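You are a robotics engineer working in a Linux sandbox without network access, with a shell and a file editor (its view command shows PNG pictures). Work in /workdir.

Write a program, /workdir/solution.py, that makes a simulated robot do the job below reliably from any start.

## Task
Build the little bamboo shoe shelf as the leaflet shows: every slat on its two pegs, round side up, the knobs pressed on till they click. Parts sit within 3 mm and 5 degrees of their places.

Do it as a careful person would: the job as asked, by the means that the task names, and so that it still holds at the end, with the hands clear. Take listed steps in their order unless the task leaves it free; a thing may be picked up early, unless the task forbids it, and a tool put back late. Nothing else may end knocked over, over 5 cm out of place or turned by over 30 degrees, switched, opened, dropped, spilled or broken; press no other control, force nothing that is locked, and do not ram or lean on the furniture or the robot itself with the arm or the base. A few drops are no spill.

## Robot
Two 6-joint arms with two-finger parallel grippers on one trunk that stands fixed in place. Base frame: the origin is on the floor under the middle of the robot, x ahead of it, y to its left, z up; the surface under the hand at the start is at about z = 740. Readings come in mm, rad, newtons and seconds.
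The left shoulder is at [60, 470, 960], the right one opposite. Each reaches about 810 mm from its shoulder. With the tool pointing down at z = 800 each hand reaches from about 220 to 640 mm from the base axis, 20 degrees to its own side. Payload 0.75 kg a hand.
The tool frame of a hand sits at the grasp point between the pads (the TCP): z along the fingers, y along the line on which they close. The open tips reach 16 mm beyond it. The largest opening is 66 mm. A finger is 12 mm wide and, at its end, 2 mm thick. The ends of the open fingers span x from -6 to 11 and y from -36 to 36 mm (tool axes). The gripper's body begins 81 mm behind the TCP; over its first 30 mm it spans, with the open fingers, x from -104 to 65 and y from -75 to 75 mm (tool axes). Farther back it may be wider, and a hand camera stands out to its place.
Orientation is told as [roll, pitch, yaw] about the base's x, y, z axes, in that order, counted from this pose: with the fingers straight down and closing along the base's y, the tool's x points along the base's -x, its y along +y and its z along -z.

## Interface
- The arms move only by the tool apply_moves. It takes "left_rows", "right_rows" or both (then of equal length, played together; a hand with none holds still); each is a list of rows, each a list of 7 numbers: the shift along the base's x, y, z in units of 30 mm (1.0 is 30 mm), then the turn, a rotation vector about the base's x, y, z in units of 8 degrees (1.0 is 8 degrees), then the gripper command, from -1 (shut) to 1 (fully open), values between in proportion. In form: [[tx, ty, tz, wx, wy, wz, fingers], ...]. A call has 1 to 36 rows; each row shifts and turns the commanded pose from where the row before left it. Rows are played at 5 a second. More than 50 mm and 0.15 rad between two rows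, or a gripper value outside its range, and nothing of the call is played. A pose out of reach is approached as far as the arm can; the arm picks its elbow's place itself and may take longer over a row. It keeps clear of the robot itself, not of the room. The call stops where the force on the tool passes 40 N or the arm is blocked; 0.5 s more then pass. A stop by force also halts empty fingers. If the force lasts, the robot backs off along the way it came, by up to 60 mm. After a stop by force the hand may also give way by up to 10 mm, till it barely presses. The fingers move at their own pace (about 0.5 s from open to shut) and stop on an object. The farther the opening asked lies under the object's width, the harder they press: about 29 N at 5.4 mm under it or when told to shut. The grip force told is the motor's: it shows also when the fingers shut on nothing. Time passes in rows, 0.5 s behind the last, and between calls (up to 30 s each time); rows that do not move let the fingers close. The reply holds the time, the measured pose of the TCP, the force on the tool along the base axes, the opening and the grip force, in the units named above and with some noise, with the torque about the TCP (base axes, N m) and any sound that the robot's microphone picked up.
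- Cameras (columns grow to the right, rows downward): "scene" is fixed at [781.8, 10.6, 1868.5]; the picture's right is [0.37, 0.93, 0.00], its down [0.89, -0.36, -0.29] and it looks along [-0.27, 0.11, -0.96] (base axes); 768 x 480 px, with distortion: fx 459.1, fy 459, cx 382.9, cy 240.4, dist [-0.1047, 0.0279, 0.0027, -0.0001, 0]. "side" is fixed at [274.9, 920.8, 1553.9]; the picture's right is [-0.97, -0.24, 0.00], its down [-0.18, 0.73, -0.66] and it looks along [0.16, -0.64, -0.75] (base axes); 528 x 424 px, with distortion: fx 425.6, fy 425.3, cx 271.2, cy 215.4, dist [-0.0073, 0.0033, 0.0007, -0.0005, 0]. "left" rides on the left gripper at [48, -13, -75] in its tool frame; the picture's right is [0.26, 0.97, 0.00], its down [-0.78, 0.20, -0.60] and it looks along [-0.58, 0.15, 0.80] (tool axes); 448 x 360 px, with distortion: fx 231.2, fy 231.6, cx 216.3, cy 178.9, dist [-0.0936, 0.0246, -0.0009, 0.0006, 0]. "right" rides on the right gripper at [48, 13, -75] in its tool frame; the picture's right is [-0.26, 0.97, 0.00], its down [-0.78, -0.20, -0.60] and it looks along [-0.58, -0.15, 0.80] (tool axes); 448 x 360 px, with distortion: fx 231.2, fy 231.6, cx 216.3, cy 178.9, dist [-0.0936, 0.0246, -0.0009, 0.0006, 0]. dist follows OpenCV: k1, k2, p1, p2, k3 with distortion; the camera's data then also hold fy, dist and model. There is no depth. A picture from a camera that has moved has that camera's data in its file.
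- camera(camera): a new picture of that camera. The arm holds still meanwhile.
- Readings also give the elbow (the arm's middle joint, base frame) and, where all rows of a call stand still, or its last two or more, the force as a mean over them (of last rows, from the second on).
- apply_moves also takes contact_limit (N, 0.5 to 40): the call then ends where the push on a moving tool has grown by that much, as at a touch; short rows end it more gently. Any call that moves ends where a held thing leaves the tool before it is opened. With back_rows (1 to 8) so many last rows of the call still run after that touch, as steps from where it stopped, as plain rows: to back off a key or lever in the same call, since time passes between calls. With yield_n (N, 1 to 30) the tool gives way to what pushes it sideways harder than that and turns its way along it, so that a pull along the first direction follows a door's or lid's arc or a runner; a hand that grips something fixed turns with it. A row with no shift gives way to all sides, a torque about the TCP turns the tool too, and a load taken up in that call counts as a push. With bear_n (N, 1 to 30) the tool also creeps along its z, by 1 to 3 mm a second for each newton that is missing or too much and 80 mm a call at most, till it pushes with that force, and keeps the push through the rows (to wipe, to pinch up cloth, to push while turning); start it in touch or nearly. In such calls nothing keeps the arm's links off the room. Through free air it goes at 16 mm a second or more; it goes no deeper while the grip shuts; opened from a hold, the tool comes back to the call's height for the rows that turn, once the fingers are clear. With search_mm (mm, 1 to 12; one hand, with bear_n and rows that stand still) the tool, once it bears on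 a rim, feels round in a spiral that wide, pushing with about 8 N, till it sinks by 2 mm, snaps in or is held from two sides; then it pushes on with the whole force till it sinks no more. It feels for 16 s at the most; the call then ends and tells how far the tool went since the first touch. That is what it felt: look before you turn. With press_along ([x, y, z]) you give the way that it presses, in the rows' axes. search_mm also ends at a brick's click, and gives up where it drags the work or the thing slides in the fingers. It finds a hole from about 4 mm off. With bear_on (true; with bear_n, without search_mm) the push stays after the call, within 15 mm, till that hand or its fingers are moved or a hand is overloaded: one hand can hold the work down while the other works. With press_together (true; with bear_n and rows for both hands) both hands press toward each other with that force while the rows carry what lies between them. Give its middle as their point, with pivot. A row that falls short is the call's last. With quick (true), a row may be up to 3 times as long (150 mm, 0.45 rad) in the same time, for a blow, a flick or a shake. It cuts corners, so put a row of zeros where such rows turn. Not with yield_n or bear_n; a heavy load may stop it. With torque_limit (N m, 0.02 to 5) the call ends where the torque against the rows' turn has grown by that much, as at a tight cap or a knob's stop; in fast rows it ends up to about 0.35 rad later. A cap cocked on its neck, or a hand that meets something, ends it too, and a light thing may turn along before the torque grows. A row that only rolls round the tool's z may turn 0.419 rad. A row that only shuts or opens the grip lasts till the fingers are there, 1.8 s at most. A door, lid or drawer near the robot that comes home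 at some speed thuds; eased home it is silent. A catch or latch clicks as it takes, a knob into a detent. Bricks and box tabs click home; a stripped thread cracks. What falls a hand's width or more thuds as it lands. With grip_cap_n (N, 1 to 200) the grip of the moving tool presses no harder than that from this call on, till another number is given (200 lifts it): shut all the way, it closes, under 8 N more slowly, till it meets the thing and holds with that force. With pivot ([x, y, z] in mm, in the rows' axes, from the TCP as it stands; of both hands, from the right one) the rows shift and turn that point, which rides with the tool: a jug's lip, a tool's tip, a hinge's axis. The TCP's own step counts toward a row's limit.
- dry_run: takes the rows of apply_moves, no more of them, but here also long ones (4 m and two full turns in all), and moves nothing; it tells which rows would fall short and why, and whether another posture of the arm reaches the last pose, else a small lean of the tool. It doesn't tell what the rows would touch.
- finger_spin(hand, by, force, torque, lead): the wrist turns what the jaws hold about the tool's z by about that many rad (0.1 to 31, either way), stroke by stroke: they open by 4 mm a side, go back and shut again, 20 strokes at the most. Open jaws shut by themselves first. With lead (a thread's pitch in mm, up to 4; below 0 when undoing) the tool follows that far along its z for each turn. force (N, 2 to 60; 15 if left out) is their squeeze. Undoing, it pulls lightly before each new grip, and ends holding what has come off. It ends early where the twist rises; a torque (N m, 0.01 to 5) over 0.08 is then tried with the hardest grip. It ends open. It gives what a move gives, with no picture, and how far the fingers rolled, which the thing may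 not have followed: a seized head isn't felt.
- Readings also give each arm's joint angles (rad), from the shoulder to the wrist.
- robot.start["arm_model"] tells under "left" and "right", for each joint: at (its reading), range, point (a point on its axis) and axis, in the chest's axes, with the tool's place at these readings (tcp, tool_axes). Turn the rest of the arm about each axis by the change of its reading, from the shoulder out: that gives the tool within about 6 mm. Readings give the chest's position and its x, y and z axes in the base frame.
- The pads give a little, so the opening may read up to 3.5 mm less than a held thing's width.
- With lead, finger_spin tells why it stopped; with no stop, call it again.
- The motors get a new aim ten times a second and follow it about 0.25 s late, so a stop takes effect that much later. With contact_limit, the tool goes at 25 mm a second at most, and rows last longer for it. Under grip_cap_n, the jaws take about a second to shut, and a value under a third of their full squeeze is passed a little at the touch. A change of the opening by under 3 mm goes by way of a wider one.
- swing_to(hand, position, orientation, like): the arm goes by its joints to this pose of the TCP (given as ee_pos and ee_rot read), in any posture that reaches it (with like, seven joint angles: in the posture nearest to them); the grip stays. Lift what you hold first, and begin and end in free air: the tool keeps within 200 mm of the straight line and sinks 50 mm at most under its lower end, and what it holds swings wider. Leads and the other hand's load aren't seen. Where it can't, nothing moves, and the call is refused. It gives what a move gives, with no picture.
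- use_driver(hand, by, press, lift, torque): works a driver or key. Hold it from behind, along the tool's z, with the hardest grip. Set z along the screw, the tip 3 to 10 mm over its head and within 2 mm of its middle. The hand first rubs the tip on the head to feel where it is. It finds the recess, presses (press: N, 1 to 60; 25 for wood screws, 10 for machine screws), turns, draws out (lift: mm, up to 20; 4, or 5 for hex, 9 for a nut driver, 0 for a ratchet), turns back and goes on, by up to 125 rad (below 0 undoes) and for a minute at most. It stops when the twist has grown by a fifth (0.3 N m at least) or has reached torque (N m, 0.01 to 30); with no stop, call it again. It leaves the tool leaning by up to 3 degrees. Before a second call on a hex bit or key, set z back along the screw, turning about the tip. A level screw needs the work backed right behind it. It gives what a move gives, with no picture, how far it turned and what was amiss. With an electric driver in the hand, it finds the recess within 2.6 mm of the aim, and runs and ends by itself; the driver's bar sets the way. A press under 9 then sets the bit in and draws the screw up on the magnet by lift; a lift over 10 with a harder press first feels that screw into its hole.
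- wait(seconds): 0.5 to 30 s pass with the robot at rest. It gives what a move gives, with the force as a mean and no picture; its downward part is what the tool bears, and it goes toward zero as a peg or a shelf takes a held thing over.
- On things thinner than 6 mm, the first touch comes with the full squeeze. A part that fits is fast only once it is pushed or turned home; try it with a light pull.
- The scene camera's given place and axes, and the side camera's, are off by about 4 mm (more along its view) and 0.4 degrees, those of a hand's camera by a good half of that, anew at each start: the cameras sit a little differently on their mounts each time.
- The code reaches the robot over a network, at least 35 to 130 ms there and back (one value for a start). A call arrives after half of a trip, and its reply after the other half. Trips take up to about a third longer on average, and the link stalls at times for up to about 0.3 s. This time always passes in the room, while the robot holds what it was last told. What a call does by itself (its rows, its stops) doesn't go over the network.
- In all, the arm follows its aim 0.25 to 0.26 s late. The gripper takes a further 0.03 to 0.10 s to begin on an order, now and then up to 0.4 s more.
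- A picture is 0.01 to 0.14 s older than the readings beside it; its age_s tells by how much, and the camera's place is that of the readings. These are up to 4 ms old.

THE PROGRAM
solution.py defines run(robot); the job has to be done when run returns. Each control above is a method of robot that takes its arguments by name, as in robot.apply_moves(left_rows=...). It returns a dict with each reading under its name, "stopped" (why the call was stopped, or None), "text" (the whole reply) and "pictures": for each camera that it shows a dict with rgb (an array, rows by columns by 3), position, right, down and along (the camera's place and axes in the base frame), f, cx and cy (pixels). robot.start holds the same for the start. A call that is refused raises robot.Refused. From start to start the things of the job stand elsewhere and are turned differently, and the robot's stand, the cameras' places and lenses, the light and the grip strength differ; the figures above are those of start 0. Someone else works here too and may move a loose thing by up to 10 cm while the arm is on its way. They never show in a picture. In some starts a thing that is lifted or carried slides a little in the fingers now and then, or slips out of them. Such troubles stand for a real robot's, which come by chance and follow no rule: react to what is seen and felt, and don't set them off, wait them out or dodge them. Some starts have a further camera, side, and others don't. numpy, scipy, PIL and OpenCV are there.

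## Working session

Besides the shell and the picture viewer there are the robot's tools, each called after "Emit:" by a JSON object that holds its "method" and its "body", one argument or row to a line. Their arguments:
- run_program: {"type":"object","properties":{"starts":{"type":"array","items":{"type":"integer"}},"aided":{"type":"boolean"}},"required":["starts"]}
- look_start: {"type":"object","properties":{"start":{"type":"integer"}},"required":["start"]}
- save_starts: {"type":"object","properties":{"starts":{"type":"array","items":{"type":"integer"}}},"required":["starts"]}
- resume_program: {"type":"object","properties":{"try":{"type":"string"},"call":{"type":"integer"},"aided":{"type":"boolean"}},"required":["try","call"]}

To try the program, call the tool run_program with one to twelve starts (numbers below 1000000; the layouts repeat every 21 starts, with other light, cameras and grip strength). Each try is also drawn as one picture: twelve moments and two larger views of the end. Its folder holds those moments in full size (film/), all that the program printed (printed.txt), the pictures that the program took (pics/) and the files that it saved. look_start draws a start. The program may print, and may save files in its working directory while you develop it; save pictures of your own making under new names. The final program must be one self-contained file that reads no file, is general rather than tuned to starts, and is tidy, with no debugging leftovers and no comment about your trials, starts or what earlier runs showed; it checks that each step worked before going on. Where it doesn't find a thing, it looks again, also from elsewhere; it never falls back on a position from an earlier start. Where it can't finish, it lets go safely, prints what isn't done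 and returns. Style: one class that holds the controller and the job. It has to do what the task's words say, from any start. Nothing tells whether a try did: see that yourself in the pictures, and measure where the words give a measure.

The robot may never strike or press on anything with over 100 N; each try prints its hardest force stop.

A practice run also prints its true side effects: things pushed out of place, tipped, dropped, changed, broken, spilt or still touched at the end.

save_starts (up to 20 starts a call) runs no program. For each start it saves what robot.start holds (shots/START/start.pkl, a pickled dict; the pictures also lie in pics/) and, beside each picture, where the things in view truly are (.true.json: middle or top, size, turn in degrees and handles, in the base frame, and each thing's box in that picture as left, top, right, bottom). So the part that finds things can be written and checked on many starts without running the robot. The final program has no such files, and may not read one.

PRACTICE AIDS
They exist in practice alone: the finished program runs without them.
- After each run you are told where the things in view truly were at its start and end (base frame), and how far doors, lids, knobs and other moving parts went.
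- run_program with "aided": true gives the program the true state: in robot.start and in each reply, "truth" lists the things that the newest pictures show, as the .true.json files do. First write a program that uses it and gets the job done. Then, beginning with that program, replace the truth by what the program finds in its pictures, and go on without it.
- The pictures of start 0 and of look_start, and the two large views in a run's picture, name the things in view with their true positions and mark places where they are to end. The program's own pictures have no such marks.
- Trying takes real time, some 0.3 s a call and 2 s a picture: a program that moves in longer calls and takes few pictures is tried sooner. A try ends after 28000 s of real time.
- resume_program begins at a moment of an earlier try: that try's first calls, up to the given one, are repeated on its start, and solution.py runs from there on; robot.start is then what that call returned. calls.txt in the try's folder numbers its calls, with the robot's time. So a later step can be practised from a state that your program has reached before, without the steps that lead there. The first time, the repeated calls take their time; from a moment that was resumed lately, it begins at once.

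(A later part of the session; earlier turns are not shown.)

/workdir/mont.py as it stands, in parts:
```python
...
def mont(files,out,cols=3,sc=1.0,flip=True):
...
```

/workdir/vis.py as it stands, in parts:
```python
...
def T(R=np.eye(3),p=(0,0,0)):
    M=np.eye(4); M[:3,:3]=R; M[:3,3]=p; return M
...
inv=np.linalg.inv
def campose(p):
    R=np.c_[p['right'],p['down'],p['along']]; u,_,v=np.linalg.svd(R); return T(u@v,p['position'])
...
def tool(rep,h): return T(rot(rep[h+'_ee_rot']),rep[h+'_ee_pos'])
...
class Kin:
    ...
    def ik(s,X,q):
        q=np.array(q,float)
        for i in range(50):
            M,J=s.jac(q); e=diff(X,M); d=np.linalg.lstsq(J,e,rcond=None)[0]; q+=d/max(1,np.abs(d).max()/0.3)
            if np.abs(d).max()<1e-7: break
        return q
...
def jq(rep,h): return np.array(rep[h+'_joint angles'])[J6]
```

Emit:
{"method": "run_program", "body": {
  "starts": [3,19],
  "aided": true
}}

```text
start 3: the program ran to its end; ended at 343 s after 236 calls; force stops 0; side effects: none; picture: runs/005_start3/film.png
truly, at the start (base frame, mm): shelf frame middle [458.0, 24.0, 763.0], turned -90.0 degrees; bamboo slat middle [343.0, 229.0, 744.0], turned -85.0 degrees; bamboo slat middle [329.0, -175.0, 744.0], turned -88.0 degrees; bamboo slat middle [359.0, 280.0, 744.0], turned -86.0 degrees; bamboo slat middle [376.0, -231.0, 744.0], turned -85.0 degrees; bamboo slat middle [357.0, 347.0, 744.0], turned -92.0 degrees; bamboo slat middle [381.0, -399.0, 744.0], turned 96.0 degrees; bamboo slat middle [362.0, 407.0, 744.0], turned -91.0 degrees; bamboo slat middle [324.0, -313.0, 744.0], turned -94.0 degrees; bamboo slat middle [372.0, 495.0, 744.0], turned -99.0 degrees; bamboo slat middle [585.0, -451.0, 744.0], turned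 11.0 degrees; top rail middle [281.0, 29.0, 755.0], turned -95.0 degrees; top rail middle [583.0, 35.0, 755.0], turned -90.0 degrees; bamboo post middle [528.0, 424.0, 829.0], turned -99.0 degrees; bamboo post middle [518.0, 368.0, 829.0], turned -99.0 degrees; bamboo post middle [509.0, 313.0, 829.0], turned -99.0 degrees
truly, at the end (base frame, mm): shelf frame middle [458.0, 24.0, 763.0], turned -90.0 degrees; bamboo slat middle [343.0, 229.0, 744.0], turned -85.0 degrees; bamboo slat middle [329.0, -175.0, 744.0], turned -88.0 degrees; bamboo slat middle [359.0, 280.0, 744.0], turned -86.0 degrees; bamboo slat middle [376.0, -231.0, 744.0], turned -85.0 degrees; bamboo slat middle [357.0, 347.0, 744.0], turned -92.0 degrees; bamboo slat middle [381.0, -399.0, 744.0], turned 96.0 degrees; bamboo slat middle [362.0, 407.0, 744.0], turned -91.0 degrees; bamboo slat middle [324.0, -313.0, 744.0], turned -94.0 degrees; bamboo slat middle [372.0, 495.0, 744.0], turned -99.0 degrees; bamboo slat middle [585.0, -451.0, 744.0], turned 11.0 degrees; top rail middle [281.0, 29.0, 755.0], turned -95.0 degrees; top rail middle [583.0, 35.0, 755.0], turned -90.0 degrees; bamboo post middle [528.0, 424.0, 829.0], turned -99.0 degrees; bamboo post middle [518.0, 368.0, 829.0], turned -99.0 degrees; bamboo post middle [509.0, 313.0, 829.0], turned -99.0 degrees
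0.18] F [-3.1, -4.6, -4.6] open 66.2 0.0 None t 316.1 real 1.1 []
right cmd [ 400. -100.  860.] None err [ -6.3  -2.4 -10. ] [-1.09  0.57  0.23] F [-3.4, -4.4, -3.4] open 66.2 0.1 None t 317.3 real 1.4 []
right cmd [ 400. -100.  858.] None err [-6.1 -2.3 -7.7] [-1.09  0.57  0.23] F [0.3, -1.5, -2.0] open 66.2 0.1 None t 318.5 real 1.1 []
right cmd [ 400. -100.  856.] None err [-5.8 -2.1 -5.6] [-0.98  0.51  0.23] F [0.0, -0.1, -1.4] open 66.2 0.1 None t 319.7 real 0.7 []
right cmd [ 400. -100.  854.] None err [-5.2 -1.3 -3.4] [-0.69  0.29  0.23] F [1.6, 1.8, 0.5] open 66.2 0.0 None t 320.9 real 0.7 []
right cmd [ 400. -100.  852.] None err [-4.8 -0.9 -1.5] [-0.57  0.23  0.23] F [1.4, 0.4, 1.7] open 66.2 0.1 None t 322.1 real 1.1 []
right cmd [ 400. -100.  850.] None err [-4.4 -0.5  0.3] [-0.52 -0.    0.17] F [1.4, 2.6, 1.9] open 66.2 0.1 None t 323.3 real 0.7 []
right cmd [ 400. -100.  848.] None err [-4.5 -0.5  1.5] [-0.4  -0.12  0.17] F [4.5, 5.4, 1.9] open 66.2 0.0 None t 324.5 real 0.8 []
right cmd [ 400. -100.  846.] None err [-4.5 -0.4  3.3] [-0.29 -0.12  0.17] F [1.7, 0.7, 2.2] open 66.2 0.1 None t 325.7 real 0.8 []
right cmd [ 400. -100.  844.] None err [-4.2 -0.1  5.1] [-0.23 -0.17  0.17] F [0.1, 1.2, 2.9] open 66.2 0.0 None t 326.9 real 0.7 []
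right cmd [ 400. -100.  842.] None err [-3.7  0.8  6. ] [ 0.   -0.4   0.17] F [2.2, 2.4, 4.4] open 66.2 0.0 None t 328.1 real 1.1 []
right cmd [ 400. -100.  840.] None err [-3.1  1.2  6. ] [ 0.12 -0.52  0.17] F [1.1, 2.1, 4.1] open 66.2 0.0 None t 329.3 real 1.0 []
right cmd [ 400. -100.  842.] None err [-3.8  0.4  2.9] [ 0.   -0.4   0.17] F [-0.8, -1.1, 2.9] open 66.2 0.1 None t 330.5 real 0.8 []
right cmd [ 400. -100.  844.] None err [-4.   0.3  0.7] [-0.11 -0.29  0.17] F [-0.8, -1.6, 0.3] open 66.2 0.2 None t 331.8 real 0.7 []
right cmd [ 400. -100.  846.] None err [-4.9 -0.3 -1.1] [-0.4  -0.12  0.23] F [-5.2, -6.2, -1.1] open 66.2 0.0 None t 333.0 real 0.9 []
right cmd [ 400. -100.  848.] None err [-5.1 -0.5 -3. ] [-0.4  -0.    0.23] F [-4.8, -4.8, -1.4] open 66.2 0.1 None t 334.2 real 1.8 []
right cmd [ 400. -100.  850.] None err [-5.9 -1.3 -4.9] [-0.69  0.17  0.17] F [-5.2, -6.3, -2.3] open 66.2 0.0 None t 335.4 real 1.1 []
right cmd [ 300. -100. 1000.] [0, 0, 0] err [ -0.8   1.5 -13.4] [-1.72  0.69  0.01] F [-0.2, 0.0, -6.0] open 66.2 0.0 None t 337.4 real 1.7 []
right cmd [ 200. -640. 1050.] [0, 0, 0] err [-5.8  6.4  5. ] [ 1.09 -0.23  0.  ] F [-3.5, 6.3, -2.9] open 66.2 0.0 None t 342.6 real 3.3 []

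start 19: the program ran to its end; ended at 331 s after 236 calls; force stops 0; side effects: none; picture: runs/005_start19/film.png
truly, at the start (base frame, mm): shelf frame middle [451.0, 43.0, 763.0], turned -92.0 degrees; bamboo slat middle [374.0, 235.0, 744.0], turned -90.0 degrees; bamboo slat middle [326.0, -158.0, 744.0], turned 95.0 degrees; bamboo slat middle [319.0, 287.0, 744.0], turned -95.0 degrees; bamboo slat middle [591.0, -254.0, 744.0], turned 24.0 degrees; bamboo slat middle [357.0, 347.0, 744.0], turned -92.0 degrees; bamboo slat middle [328.0, -248.0, 744.0], turned 114.0 degrees; bamboo slat middle [406.0, 405.0, 744.0], turned -88.0 degrees; bamboo slat middle [414.0, -334.0, 744.0], turned -93.0 degrees; bamboo slat middle [328.0, 479.0, 744.0], turned -88.0 degrees; bamboo slat middle [382.0, -388.0, 744.0], turned -96.0 degrees; top rail middle [295.0, 45.0, 755.0], turned -82.0 degrees; top rail middle [584.0, 27.0, 755.0], turned -89.0 degrees; bamboo post middle [570.0, 422.0, 829.0], turned -99.0 degrees; bamboo post middle [562.0, 366.0, 829.0], turned -99.0 degrees; bamboo post middle [553.0, 311.0, 829.0], turned -99.0 degrees
truly, at the end (base frame, mm): shelf frame middle [451.0, 43.0, 763.0], turned -92.0 degrees; bamboo slat middle [374.0, 235.0, 744.0], turned -90.0 degrees; bamboo slat middle [326.0, -158.0, 744.0], turned 95.0 degrees; bamboo slat middle [319.0, 287.0, 744.0], turned -95.0 degrees; bamboo slat middle [591.0, -254.0, 744.0], turned 24.0 degrees; bamboo slat middle [357.0, 347.0, 744.0], turned -92.0 degrees; bamboo slat middle [328.0, -248.0, 744.0], turned 114.0 degrees; bamboo slat middle [406.0, 405.0, 744.0], turned -88.0 degrees; bamboo slat middle [414.0, -334.0, 744.0], turned -93.0 degrees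; bamboo slat middle [328.0, 479.0, 744.0], turned -88.0 degrees; bamboo slat middle [382.0, -388.0, 744.0], turned -96.0 degrees; top rail middle [295.0, 45.0, 755.0], turned -82.0 degrees; top rail middle [584.0, 27.0, 755.0], turned -89.0 degrees; bamboo post middle [570.0, 422.0, 829.0], turned -99.0 degrees; bamboo post middle [562.0, 366.0, 829.0], turned -99.0 degrees; bamboo post middle [553.0, 311.0, 829.0], turned -99.0 degrees
   0.12] F [-4.4, -4.6, -3.8] open 65.9 0.0 None t 305.7 real 1.0 []
right cmd [ 400. -100.  860.] None err [ -2.3  -6.  -14.3] [-1.32  0.92  0.13] F [-4.0, -4.8, -5.0] open 65.9 0.1 None t 306.9 real 1.0 []
right cmd [ 400. -100.  858.] None err [ -2.1  -5.7 -11.8] [-1.32  0.8   0.12] F [-2.0, -3.3, -2.2] open 65.9 0.1 None t 308.0 real 0.8 []
right cmd [ 400. -100.  856.] None err [-1.7 -5.2 -9.9] [-1.2   0.69  0.12] F [1.8, 2.2, -1.6] open 65.9 0.0 None t 309.2 real 0.9 []
right cmd [ 400. -100.  854.] None err [-1.3 -4.6 -7.6] [-0.86  0.52  0.06] F [0.5, 0.6, 1.2] open 65.9 0.0 None t 310.4 real 1.4 []
right cmd [ 400. -100.  852.] None err [-0.5 -3.8 -5.5] [-0.69  0.29  0.12] F [2.0, 1.4, 0.4] open 65.9 0.0 None t 311.5 real 0.8 []
right cmd [ 400. -100.  850.] None err [-0.1 -3.  -3.7] [-0.52  0.11  0.12] F [3.5, 3.0, 1.1] open 65.9 0.0 None t 312.7 real 0.7 []
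right cmd [ 400. -100.  848.] None err [ 0.8 -2.  -1.8] [-0.29 -0.06  0.11] F [3.2, 3.7, 1.5] open 65.9 0.0 None t 313.8 real 0.8 []
right cmd [ 400. -100.  846.] None err [ 0.9 -1.6 -0.2] [-0.11 -0.23  0.11] F [4.1, 3.8, 2.8] open 65.9 0.2 None t 315.0 real 0.9 []
right cmd [ 400. -100.  844.] None err [ 1.  -1.4  1.4] [ 0.   -0.34  0.11] F [4.3, 3.4, 1.9] open 65.9 0.0 None t 316.1 real 0.7 []
right cmd [ 400. -100.  842.] None err [ 1.2 -1.2  3. ] [ 0.   -0.4   0.11] F [3.5, 1.6, 3.4] open 65.9 0.0 None t 317.3 real 0.9 []
right cmd [ 400. -100.  840.] None err [ 1.7 -0.7  4.5] [ 0.23 -0.46  0.12] F [3.0, 3.7, 4.3] open 65.9 0.1 None t 318.5 real 1.0 []
right cmd [ 400. -100.  842.] None err [ 1.6 -0.7  2.2] [ 0.23 -0.46  0.23] F [1.7, 1.1, 3.3] open 65.9 0.1 None t 319.7 real 1.0 []
right cmd [ 400. -100.  844.] None err [ 1.4 -0.9 -0.1] [ 0.12 -0.46  0.23] F [1.1, 0.7, 1.0] open 65.9 0.0 None t 320.8 real 0.8 []
right cmd [ 400. -100.  846.] None err [ 0.5 -1.8 -2.3] [-0.11 -0.29  0.17] F [0.4, 1.6, 0.3] open 65.9 0.1 None t 322.0 real 0.8 []
right cmd [ 400. -100.  848.] None err [ 0.  -2.4 -4.4] [-0.29 -0.12  0.23] F [-1.3, -0.3, -2.0] open 65.9 0.1 None t 323.1 real 0.7 []
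right cmd [ 400. -100.  850.] None err [-0.7 -2.9 -6.2] [-0.52  0.11  0.17] F [-1.5, -1.4, -1.7] open 65.9 0.0 None t 324.3 real 0.7 []
right cmd [ 300. -100. 1000.] [0, 0, 0] err [  1.8  -1.4 -17.5] [-1.89  0.8   0.13] F [-1.0, -0.9, -7.0] open 65.9 0.1 None t 326.3 real 1.2 []
right cmd [ 200. -640. 1050.] [0, 0, 0] err [-1.8  3.8  1.6] [ 1.2  -0.23  0.  ] F [-4.2, 6.4, -5.1] open 65.9 0.0 None t 331.4 real 4.2 []
```

```bash
cd /workdir; python3 -c "import matplotlib; print(matplotlib.__version__)"; cat > t3.py <<'E'
from vis import *
np.set_printoptions(suppress=True,linewidth=200,precision=1)
for run in ('runs/005_start3',):
  L=pickle.load(open(run+'/log.pkl','rb')); st=L[0][1]
  for h in ('left',):
    k=Kin(st,h); prev=None; rows=[]
    for tag,rep in L:
        if tag=='go' and 'cmd' in rep and rep['cmd'][0]==h:
            q=k.ik(tool(rep,h),jq(rep,h)); qc=k.ik(T(rep['cmd'][2],rep['cmd'][1]),q)
            rows.append((rep['cmd'][1],qc,q,rep[h+'_mean force'] if h+'_mean force' in rep else None))
    for i in list(range(3,14))+list(range(28,90,1)):
        p,qc,q,F=rows[i]; print(i,p.round(0),'dcmd',1000*(qc-rows[i-1][1]),'dq',1000*(q-rows[i-1][2]),'err',1000*(q-qc))
E
python3 t3.py | sed 's/  */ /g'
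```

```text
3 [313. -9. 866.] dcmd [136.7 50.9 -39.2 256.6 175.4 856.5] dq [143.6 38.6 -22.4 226.4 145.6 879.4] err [ -0.3 -26.4 19.5 -6.7 -13. 6.3]
4 [406. 118. 931.] dcmd [-181.5 -459.6 607.3 -358.1 -511.2 -789. ] dq [-188.1 -417.5 583.7 -318.1 -485.3 -826.9] err [ -7. 15.6 -4.1 33.3 13. -31.6]
5 [300. 72. 969.] dcmd [ 237.6 -26.9 -136.8 58.6 356. 400.7] dq [ 235.3 -31.3 -129.7 36.8 349.5 415.2] err [ -9.2 11.2 3. 11.5 6.4 -17.2]
6 [385. 28. 953.] dcmd [-223.8 446.9 -688.5 354.7 393.6 464.9] dq [-215.4 414.8 -670.5 337.1 378.4 478.9] err [ -0.8 -20.9 21. -6.1 -8.8 -3.1]
7 [324. 127. 864.] dcmd [ -44.1 -230.4 719.1 22.2 -326.6 -854.4] dq [ -48.5 -192.9 703.8 44.9 -307.4 -853.4] err [-5.1 16.6 5.7 16.7 10.4 -2.1]
8 [455. 14. 877.] dcmd [ -3.8 449.3 -871.9 -101.3 161.6 823.7] dq [ 1.4 404.2 -838.9 -118.9 133.6 825.9] err [ -0. -28.6 38.7 -0.9 -17.6 0.1]
9 [380. 158. 901.] dcmd [ 125.6 -586.5 1006.1 -578.8 -333.4 443.8] dq [ 129. -544.5 972.6 -580.6 -310.6 444.7] err [ 3.4 13.4 5.2 -2.6 5.2 1.1]
10 [335. 115. 867.] dcmd [ 85. -28.3 174.3 28.1 -338.9 -673.9] dq [ 71.2 -32.7 169.3 59.4 -337.9 -707.1] err [-10.4 9. 0.1 28.7 6.2 -32.1]
11 [338. -3. 850.] dcmd [ 67.8 494.6 -860.5 268.6 611.6 497.2] dq [ 75.6 454.5 -816. 234.6 587.8 530.7] err [ -2.5 -31.1 44.7 -5.3 -17.5 1.4]
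12 [325. 193. 872.] dcmd [-197.5 -702.5 1146.9 -191. -756.9 -302.6] dq [-201. -672.3 1101.8 -154.1 -729.9 -338.9] err [ -6. -0.9 -0.4 31.6 9.5 -35. ]
13 [433. 91. 854.] dcmd [ -86.6 545.9 -872.4 293.6 512.8 -190.6] dq [ -81.3 521.1 -840.5 262.6 487.2 -156.8] err [ -0.7 -25.7 31.5 0.5 -16. -1.1]
28 [400. 100. 850.] dcmd [ -67.4 518.5 -566.7 355.9 304.2 -67.9] dq [ -56.8 477.8 -526.1 342.7 279.2 -44.7] err [ 6.8 -38.1 43.4 4.1 -15.4 5.1]
29 [402. 100. 850.] dcmd [-2.9 4.5 -8.2 -0. 3.7 -2.9] dq [-5.9 5.2 -7.9 0.1 2.7 -5.9] err [ 3.8 -37.4 43.7 4.2 -16.4 2.1]
30 [404. 100. 850.] dcmd [-2.9 4.6 -8.3 -0. 3.7 -2.9] dq [ -4.7 4.6 -10. 0. 5.5 -4.7] err [ 2. -37.4 42. 4.2 -14.7 0.4]
31 [406. 100. 850.] dcmd [-2.9 4.6 -8.4 -0. 3.8 -2.9] dq [-2.5 4.3 -5.2 0. 0.9 -2.5] err [ 2.4 -37.7 45.2 4.2 -17.5 0.8]
32 [408. 100. 850.] dcmd [-2.9 4.6 -8.5 -0. 3.8 -2.9] dq [-3.1 5.1 -7. -0.7 2.7 -2.8] err [ 2.2 -37.2 46.6 3.5 -18.7 0.8]
33 [410. 100. 850.] dcmd [-2.9 4.7 -8.5 -0. 3.9 -2.9] dq [ -2.2 4.9 -11.1 0.8 5.4 -2.5] err [ 2.9 -36.9 44.1 4.3 -17.2 1.2]
34 [408. 100. 850.] dcmd [ 2.9 -4.7 8.5 0. -3.9 2.9] dq [-0. 0.5 -0.9 -0. 0.4 -0. ] err [ -0. -31.8 34.7 4.3 -12.9 -1.7]
35 [406. 100. 850.] dcmd [ 2.9 -4.6 8.5 0. -3.8 2.9] dq [-0.3 1.1 2.3 0.9 1.5 -0.6] err [ -3.2 -26. 28.5 5.2 -7.6 -5.1]
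36 [404. 100. 850.] dcmd [ 2.9 -4.6 8.4 0. -3.8 2.9] dq [ 0.3 -0.1 8.5 0.9 -3.5 -0. ] err [ -5.7 -21.5 28.6 6.1 -7.2 -8.1]
37 [402. 100. 850.] dcmd [ 2.9 -4.6 8.3 0. -3.7 2.9] dq [ 4. -0.1 7.8 -0.6 -2.7 2.2] err [ -4.6 -17.1 28.1 5.5 -6.3 -8.8]
38 [400. 100. 850.] dcmd [ 2.9 -4.5 8.2 0. -3.7 2.9] dq [ 2.9 0.5 5.9 0.1 -3.7 2.8] err [ -4.6 -12. 25.8 5.7 -6.2 -8.9]
39 [398. 100. 850.] dcmd [ 2.9 -4.5 8.1 0. -3.7 2.9] dq [ 2. -2.9 11.1 0.9 -6.1 3.5] err [ -5.6 -10.4 28.8 6.6 -8.7 -8.3]
40 [396. 100. 850.] dcmd [ 3. -4.4 8.1 0. -3.6 3. ] dq [ 4.6 1.4 7.1 -1.9 -2. 5.3] err [-3.9 -4.6 27.8 4.6 -7.1 -5.9]
41 [394. 100. 850.] dcmd [ 3. -4.4 8. 0. -3.6 3. ] dq [ 3.2 -0.2 4.9 1.1 0.2 2.7] err [-3.7 -0.4 24.7 5.7 -3.3 -6.1]
42 [392. 100. 850.] dcmd [ 3. -4.4 7.9 0. -3.5 3. ] dq [ 2. -1.1 2.3 0.1 -1.2 2. ] err [-4.6 2.9 19.1 5.8 -1. -7.1]
43 [390. 100. 850.] dcmd [ 3. -4.3 7.8 0. -3.5 3. ] dq [ 4.1 -2.6 14.7 -0.5 -10. 4.2] err [-3.5 4.6 26. 5.2 -7.5 -5.9]
44 [392. 100. 850.] dcmd [-3. 4.3 -7.8 -0. 3.5 -3. ] dq [ 0.1 0.2 -1.5 -0. 1.3 0.1] err [-0.4 0.5 32.3 5.2 -9.7 -2.8]
45 [394. 100. 850.] dcmd [-3. 4.4 -7.9 -0. 3.5 -3. ] dq [-0.9 1.1 -4.6 -0.2 0.7 -0.8] err [ 1.6 -2.8 35.6 5.1 -12.5 -0.6]
46 [396. 100. 850.] dcmd [-3. 4.4 -8. -0. 3.6 -3. ] dq [-3.7 -0.6 -8.1 1.3 5.8 -4.1] err [ 0.9 -7.8 35.5 6.3 -10.2 -1.8]
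47 [398. 100. 850.] dcmd [-3. 4.4 -8.1 -0. 3.6 -3. ] dq [-1.9 -0.2 -4.9 -1.8 0.9 -1.1] err [ 2. -12.4 38.7 4.6 -13. 0. ]
48 [400. 100. 850.] dcmd [-2.9 4.5 -8.1 -0. 3.7 -2.9] dq [-2.2 -0.4 -9.6 0.5 5. -2.4] err [ 2.6 -17.3 37.2 5. -11.6 0.6]
49 [400. 102. 850.] dcmd [-2.7 -4.9 8.8 -0. -4. -2.7] dq [-3.4 -0.4 0.3 0.7 -0.7 -3.7] err [ 1.9 -12.8 28.7 5.7 -8.3 -0.4]
50 [400. 104. 850.] dcmd [-2.7 -4.8 8.8 -0. -3.9 -2.7] dq [-2.4 0.9 1.6 -0.6 1. -2.2] err [ 2.2 -7. 21.5 5.1 -3.4 0.1]
51 [400. 106. 850.] dcmd [-2.7 -4.8 8.7 -0. -3.9 -2.7] dq [-3.8 -1.1 6.1 0.9 -1.4 -4.2] err [ 1.2 -3.4 19. 6. -0.9 -1.3]
52 [400. 108. 850.] dcmd [-2.7 -4.8 8.6 -0. -3.8 -2.8] dq [-1.9 -0.9 9.8 0.1 -6. -2. ] err [ 2. 0.4 20.2 6.1 -3.1 -0.6]
53 [400. 110. 850.] dcmd [-2.8 -4.7 8.5 -0. -3.8 -2.8] dq [-4. 0.2 6.2 -0.8 -4.3 -3.7] err [ 0.8 5.4 17.8 5.3 -3.6 -1.5]
54 [400. 108. 850.] dcmd [ 2.8 4.7 -8.5 0. 3.8 2.8] dq [ 0. -0.3 -0.2 -0. 0.5 0. ] err [-1.9 0.4 26.2 5.3 -6.9 -4.2]
55 [400. 106. 850.] dcmd [ 2.7 4.8 -8.6 0. 3.8 2.8] dq [-0.3 -1.1 -2.9 -0.1 1.1 -0.2] err [-5. -5.4 31.9 5.2 -9.6 -7.2]
56 [400. 104. 850.] dcmd [ 2.7 4.8 -8.7 0. 3.9 2.7] dq [ 2.1 -0.6 -4.6 0.6 0.1 1.9] err [ -5.6 -10.8 36. 5.8 -13.4 -8.1]
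57 [400. 102. 850.] dcmd [ 2.7 4.8 -8.8 0. 3.9 2.7] dq [ 2.4 -0.3 -5.6 0.7 3.8 2.1] err [ -5.9 -15.9 39.1 6.5 -13.5 -8.6]
58 [400. 100. 850.] dcmd [ 2.7 4.9 -8.8 0. 4. 2.7] dq [ 3.8 0.3 -9. -0.8 6.5 4.2] err [ -4.9 -20.5 39. 5.7 -10.9 -7.2]
59 [400. 98. 850.] dcmd [ 2.7 4.9 -8.9 0. 4. 2.7] dq [ 2.4 0.5 -6.4 -0.2 0.2 2.5] err [ -5.2 -24.9 41.5 5.5 -14.7 -7.4]
60 [400. 96. 850.] dcmd [ 2.7 5. -9. 0. 4.1 2.7] dq [ 1.9 0.6 -9.4 1.3 3.1 1.4] err [ -6. -29.2 41.1 6.8 -15.6 -8.6]
61 [400. 94. 850.] dcmd [ 2.7 5. -9.1 0. 4.1 2.7] dq [ 3.8 -1.2 -7.2 -1. 3.5 4.2] err [ -4.9 -35.4 43. 5.7 -16.3 -7.1]
62 [400. 92. 850.] dcmd [ 2.6 5. -9.2 0. 4.2 2.6] dq [ 2.8 4.1 -12.7 -0.8 8. 3.2] err [ -4.7 -36.4 39.5 4.9 -12.5 -6.6]
63 [400. 90. 850.] dcmd [ 2.6 5.1 -9.3 0. 4.2 2.6] dq [ 3.2 2.5 -5.5 1.4 1.5 2.6] err [ -4.1 -39. 43.3 6.3 -15.1 -6.5]
64 [400. 92. 850.] dcmd [-2.6 -5.1 9.3 -0. -4.2 -2.6] dq [ 0.7 1.4 -2.1 -1.5 2.2 1.2] err [ -0.9 -32.6 31.9 4.8 -8.7 -2.7]
65 [400. 94. 850.] dcmd [-2.6 -5. 9.2 -0. -4.2 -2.6] dq [-0.5 0. 6.4 1.7 -3.7 -1.1] err [ 1.3 -27.5 29.1 6.5 -8.2 -1.2]
66 [400. 96. 850.] dcmd [-2.7 -5. 9.1 -0. -4.1 -2.7] dq [-2.8 0.4 4.7 -1.3 -0.7 -2.3] err [ 1.2 -22.1 24.7 5.2 -4.9 -0.8]
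67 [400. 98. 850.] dcmd [-2.7 -5. 9. -0. -4.1 -2.7] dq [-4. 0.1 10. 0.2 -5.8 -4.1] err [ -0.2 -17.1 25.7 5.5 -6.6 -2.3]
68 [400. 100. 850.] dcmd [-2.7 -4.9 8.9 -0. -4. -2.7] dq [-4.5 -0.6 7.6 1.7 -2.8 -5.2] err [ -1.9 -12.8 24.3 7.2 -5.4 -4.8]
69 [400. 100. 852.] dcmd [ 0. -2.8 -2.2 -0. 5. 0. ] dq [-0.1 -0.6 1.4 0. -0.8 -0.1] err [ -2.1 -10.5 27.8 7.2 -11.2 -4.9]
70 [400. 100. 854.] dcmd [ 0. -2.7 -2.2 -0. 5. 0. ] dq [ 0.3 0.3 -1. -1.5 2.1 0.9] err [ -1.8 -7.5 29.1 5.7 -14.1 -4.1]
71 [400. 100. 856.] dcmd [ 0. -2.7 -2.3 -0. 5. 0. ] dq [ 0.4 -0.8 1.1 0.2 3.9 0.4] err [ -1.3 -5.5 32.5 5.9 -15.1 -3.7]
72 [400. 100. 858.] dcmd [ 0. -2.7 -2.3 -0. 5. 0. ] dq [-0.6 0.7 -2.9 0.2 7.9 -0.7] err [ -1.9 -2.2 31.9 6.1 -12.2 -4.4]
73 [400. 100. 860.] dcmd [ 0. -2.7 -2.4 -0. 5. 0. ] dq [-0.4 -1.1 -0.1 0.9 6.1 -0.8] err [ -2.4 -0.6 34.1 7.1 -11.1 -5.2]
74 [400. 100. 858.] dcmd [-0. 2.7 2.4 0. -5. -0. ] dq [-0. 0. -1.2 -0. 1.1 -0. ] err [-2.4 -3.2 30.6 7.1 -4.9 -5.2]
75 [400. 100. 856.] dcmd [-0. 2.7 2.3 0. -5. -0. ] dq [ 0.4 -1.1 0.8 -1. -4.7 0.8] err [-1.9 -7. 29.1 6.1 -4.6 -4.4]
76 [400. 100. 854.] dcmd [-0. 2.7 2.3 0. -5. -0. ] dq [ 0. -1. 2.8 -0.2 -7.5 0.1] err [ -1.9 -10.7 29.6 5.9 -7.1 -4.2]
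77 [400. 100. 852.] dcmd [-0. 2.7 2.2 0. -5. -0. ] dq [-0.6 0.1 0.2 0.7 -2.4 -0.8] err [ -2.5 -13.4 27.6 6.6 -4.5 -5. ]
78 [400. 100. 850.] dcmd [-0. 2.8 2.2 0. -5. -0. ] dq [ 0.7 0.3 4.2 -0.8 -6.6 1. ] err [ -1.7 -15.9 29.6 5.7 -6.1 -4. ]
79 [400. 100. 848.] dcmd [-0. 2.8 2.1 0. -4.9 -0. ] dq [-0.1 -0.6 1.4 -0.2 -6.4 -0. ] err [ -1.8 -19.3 28.8 5.5 -7.6 -4. ]
80 [400. 100. 846.] dcmd [-0. 2.8 2.1 0. -4.9 -0. ] dq [ 0.3 -0.2 1. -0.2 -5.1 0.3] err [ -1.5 -22.3 27.7 5.3 -7.8 -3.7]
81 [400. 100. 844.] dcmd [-0. 2.9 2. 0. -4.9 -0. ] dq [-0.4 0.2 0.8 1.5 -2.4 -1. ] err [ -2. -24.9 26.5 6.8 -5.3 -4.7]
82 [400. 100. 842.] dcmd [-0. 2.9 2. 0. -4.9 -0. ] dq [ 0.5 -0.2 5. -0.1 -7.7 0.5] err [ -1.5 -28. 29.6 6.7 -8.1 -4.2]
83 [400. 100. 840.] dcmd [-0. 2.9 1.9 0. -4.9 -0. ] dq [-0.1 0.4 3.2 -0.9 -5.8 0.2] err [ -1.6 -30.5 30.8 5.8 -9. -4. ]
84 [400. 100. 842.] dcmd [ 0. -2.9 -1.9 -0. 4.9 0. ] dq [ 0. -0.3 2.1 0. -1.7 0. ] err [ -1.6 -27.9 34.8 5.9 -15.6 -4. ]
85 [400. 100. 844.] dcmd [ 0. -2.9 -2. -0. 4.9 0. ] dq [-0.3 1. -1.5 1.1 8.2 -0.7] err [ -1.9 -24. 35.3 6.9 -12.3 -4.7]
86 [400. 100. 846.] dcmd [ 0. -2.9 -2. -0. 4.9 0. ] dq [ 0.6 -0.6 0.7 -1.4 2.8 1.2] err [ -1.3 -21.7 38. 5.5 -14.4 -3.6]
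87 [400. 100. 848.] dcmd [ 0. -2.8 -2.1 -0. 4.9 0. ] dq [-0.7 1. -2.1 1.7 5.3 -1.4] err [ -2. -17.9 38. 7.2 -14. -5. ]
88 [400. 100. 850.] dcmd [ 0. -2.8 -2.1 -0. 4.9 0. ] dq [ 0.3 -0.1 -0.1 -1.3 5.9 0.8] err [ -1.8 -15.2 40. 5.9 -13. -4.2]
89 [ 300. 100. 1000.] dcmd [ 167.7 -346.3 51.1 0. 295.1 167.9] dq [ 170.8 -313.3 19.8 -2.4 311.2 172.9] err [ 1.4 17.8 8.7 3.5 3.1 0.8]Traceback (most recent call last):
  File "<string>", line 1, in <module>
    import matplotlib; print(matplotlib.__version__)
    ^^^^^^^^^^^^^^^^^
ModuleNotFoundError: No module named 'matplotlib'
```

```bash
cd /workdir; rm v/a.png; python3 - <<'E'
import cv2,numpy as np
def c(n,x,y,w=110,h=90,s=4):
    import glob
    im=cv2.imread(glob.glob(f'runs/004_start0/pics/{n:03d}_*.png')[0])[::-1,::-1]
    return cv2.resize(im[y:y+h,x:x+w],None,fx=s,fy=s,interpolation=cv2.INTER_CUBIC)
a=[c(14,165,150),c(14,95,268),c(14,240,40),c(12,180,150),c(22,170,268),c(22,290,268),c(29,230,10),c(29,230,150),c(48,310,160),c(44,170,90),c(41,150,100),c(27,230,95)]
cv2.imwrite('v/a.png',np.vstack([np.hstack(a[i:i+4]) for i in (0,4,8)]))
E
```

```text
(no output)
```

View /workdir/v/a.png

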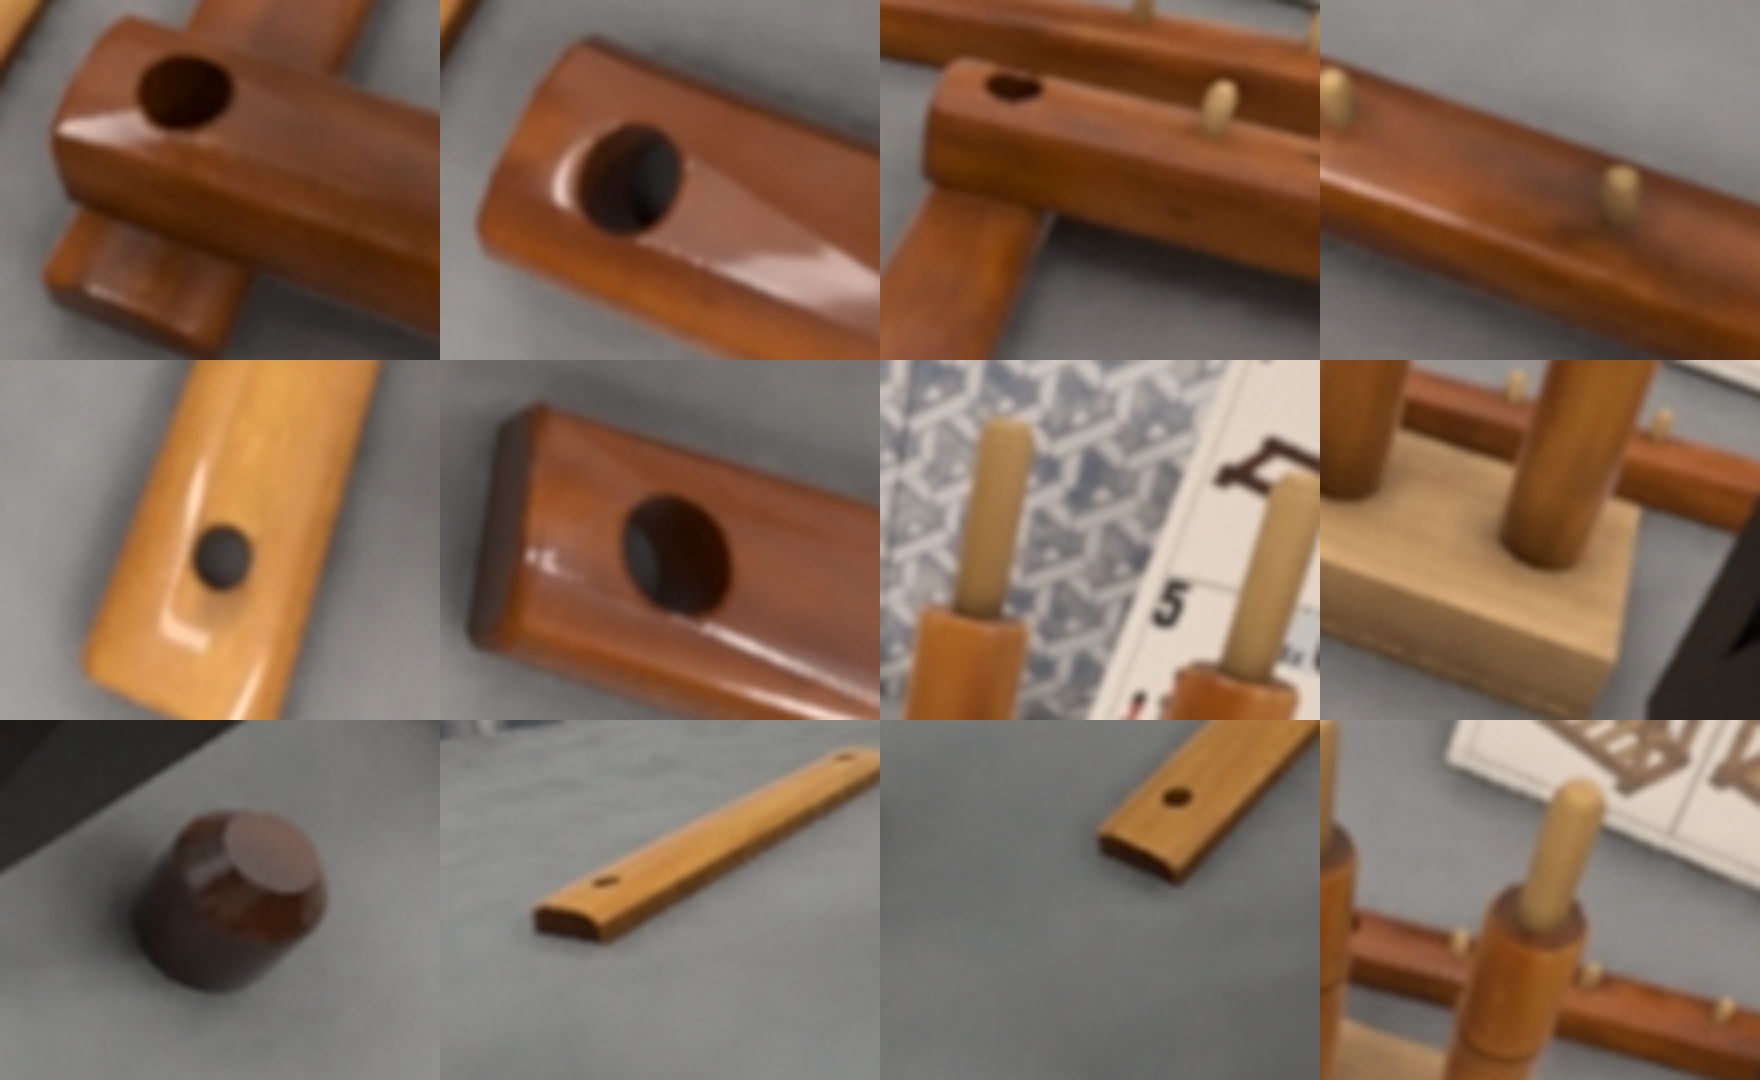

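```bash
cd /workdir; cat > t4.py <<'E'
from vis import *; from mont import mont
np.set_printoptions(suppress=True,linewidth=200,precision=2)
ims=[]
for s in range(21):
    st=pickle.load(open(f'shots/{s}/start.pkl','rb'))
    o=[]
    for h in('left','right'):
        p=st['pictures'][h]; C=inv(tool(st,h))@campose(p); o+=[C[:3,3].round(0),C[:3,2]]
    print(s,*o,p['rgb'].shape,p['f'],p['dist'][:2],p['model'],st['pictures']['scene']['model'],st['pictures']['scene']['rgb'].shape[:2])
    ims.append(st['pictures']['left' if s%2 else 'right']['rgb'][:,:,::-1].copy())
mont(ims[1:],'v/a.png',5,0.7)
E
python3 t4.py
```

```text
0 [ 46. -12. -75.] [-0.58  0.15  0.8 ] [ 47.  13. -75.] [-0.58 -0.15  0.8 ] (360, 448, 3) 231.2 [-0.09  0.02] radial radial (480, 768)
1 [ 48. -12. -75.] [-0.58  0.16  0.8 ] [ 48.  12. -75.] [-0.58 -0.15  0.8 ] (360, 448, 3) 231.2 [-0.09  0.02] radial radial (480, 768)
2 [ 48. -14. -75.] [-0.58  0.15  0.8 ] [ 48.  12. -75.] [-0.58 -0.15  0.8 ] (360, 448, 3) 231.2 [-0.09  0.02] radial radial (480, 768)
3 [ 49. -12. -75.] [-0.58  0.15  0.8 ] [ 49.  12. -75.] [-0.58 -0.15  0.8 ] (360, 448, 3) 231.2 [-0.09  0.02] radial radial (480, 768)
4 [ 47. -11. -75.] [-0.58  0.15  0.8 ] [ 48.  13. -75.] [-0.58 -0.15  0.8 ] (360, 448, 3) 231.2 [-0.09  0.02] radial radial (480, 768)
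5 [ 47. -13. -75.] [-0.58  0.15  0.8 ] [ 47.  12. -75.] [-0.58 -0.15  0.8 ] (360, 448, 3) 231.2 [-0.09  0.02] radial radial (480, 768)
6 [ 48. -12. -75.] [-0.58  0.15  0.8 ] [ 48.  13. -75.] [-0.58 -0.15  0.8 ] (360, 448, 3) 231.2 [-0.09  0.02] radial radial (480, 768)
7 [ 49. -12. -75.] [-0.58  0.15  0.8 ] [ 49.  12. -75.] [-0.58 -0.15  0.8 ] (360, 448, 3) 231.2 [-0.09  0.02] radial radial (480, 768)
8 [ 47. -14. -75.] [-0.58  0.15  0.8 ] [ 47.  12. -75.] [-0.58 -0.15  0.8 ] (360, 448, 3) 231.2 [-0.09  0.02] radial radial (480, 768)
9 [ 49. -12. -75.] [-0.58  0.15  0.8 ] [ 49.  13. -75.] [-0.58 -0.15  0.8 ] (360, 448, 3) 231.2 [-0.09  0.02] radial radial (480, 768)
10 [ 46. -13. -74.] [-0.57  0.15  0.8 ] [ 47.  13. -75.] [-0.57 -0.15  0.8 ] (360, 448, 3) 231.2 [-0.09  0.02] radial radial (480, 768)
11 [ 46. -13. -75.] [-0.58  0.15  0.8 ] [ 47.  13. -75.] [-0.58 -0.15  0.8 ] (360, 448, 3) 231.2 [-0.09  0.02] radial radial (480, 768)
12 [ 46. -12. -75.] [-0.58  0.15  0.8 ] [ 47.  13. -76.] [-0.58 -0.15  0.8 ] (360, 448, 3) 231.2 [-0.09  0.02] radial radial (480, 768)
13 [ 49. -13. -75.] [-0.58  0.15  0.8 ] [ 49.  12. -75.] [-0.58 -0.15  0.8 ] (360, 448, 3) 231.2 [-0.09  0.02] radial radial (480, 768)
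14 [ 49. -13. -75.] [-0.58  0.15  0.8 ] [ 49.  12. -75.] [-0.58 -0.15  0.8 ] (360, 448, 3) 231.2 [-0.09  0.02] radial radial (480, 768)
15 [ 47. -11. -75.] [-0.58  0.15  0.8 ] [ 48.  14. -75.] [-0.58 -0.15  0.8 ] (360, 448, 3) 231.2 [-0.09  0.02] radial radial (480, 768)
16 [ 47. -12. -75.] [-0.58  0.15  0.8 ] [ 47.  14. -75.] [-0.58 -0.15  0.8 ] (360, 448, 3) 231.2 [-0.09  0.02] radial radial (480, 768)
17 [ 47. -12. -75.] [-0.58  0.15  0.8 ] [ 48.  13. -75.] [-0.58 -0.15  0.8 ] (360, 448, 3) 231.2 [-0.09  0.02] radial radial (480, 768)
18 [ 49. -12. -75.] [-0.58  0.15  0.8 ] [ 49.  12. -75.] [-0.58 -0.15  0.8 ] (360, 448, 3) 231.2 [-0.09  0.02] radial radial (480, 768)
19 [ 47. -12. -75.] [-0.58  0.15  0.8 ] [ 47.  13. -75.] [-0.58 -0.15  0.8 ] (360, 448, 3) 231.2 [-0.09  0.02] radial radial (480, 768)
20 [ 47. -14. -75.] [-0.58  0.15  0.8 ] [ 47.  12. -75.] [-0.58 -0.15  0.8 ] (360, 448, 3) 231.2 [-0.09  0.02] radial radial (480, 768)
```

View /workdir/v/a.png

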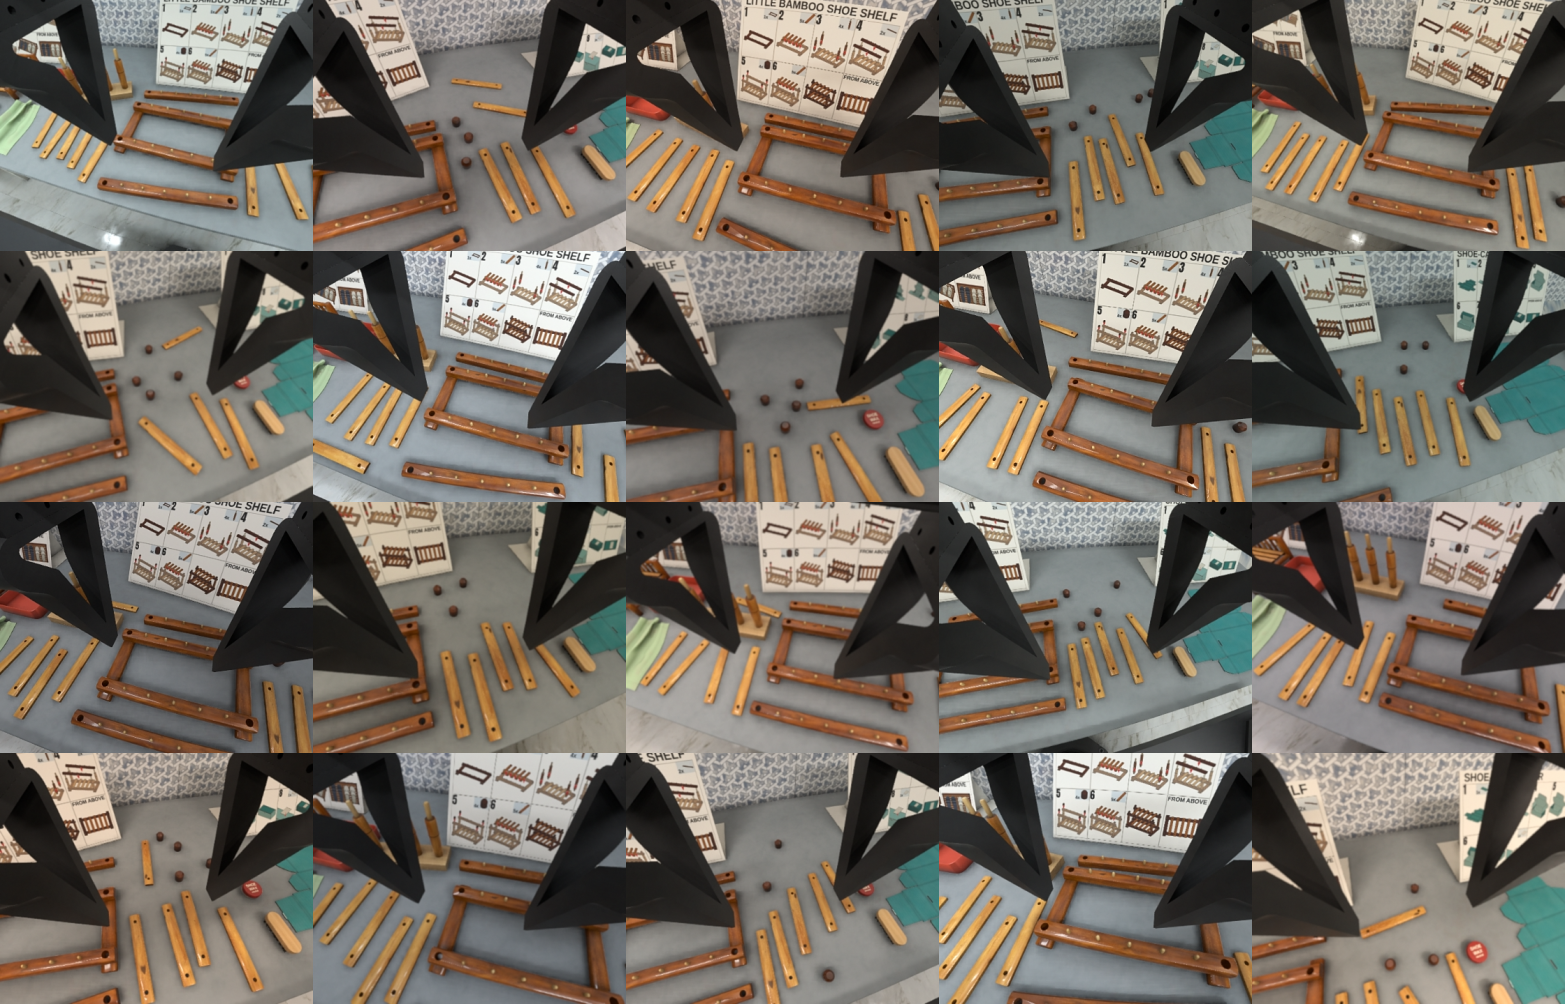

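```bash
cd /workdir; rm v/a.png; python3 - <<'E'
import cv2,numpy as np
ims=[]
for n in (46,48,51):
    im=cv2.imread(f'runs/004_start0/pics/{n:03d}_right.png')
    im=(255*np.clip(im/140.,0,1)**0.7).astype(np.uint8)
    im=cv2.resize(im,None,fx=2,fy=2,interpolation=cv2.INTER_CUBIC)
    ims.append(im)
im=cv2.imread('runs/004_start0/film/'+sorted(__import__('os').listdir('runs/004_start0/film'))[5]); print(im.shape,sorted(__import__('os').listdir('runs/004_start0/film')))
ims.append(cv2.resize(im,(896,720)))
cv2.imwrite('v/a.png',np.vstack([np.hstack(ims[:2]),np.hstack(ims[2:])]))
E
```

```text
(400, 640, 3) ['00_0s.png', '01_7s.png', '02_13s.png', '03_19s.png', '04_24s.png', '05_31s.png', '06_38s.png', '07_44s.png', '08_50s.png', '09_55s.png', '10_59s.png', '11_59s.png']
```

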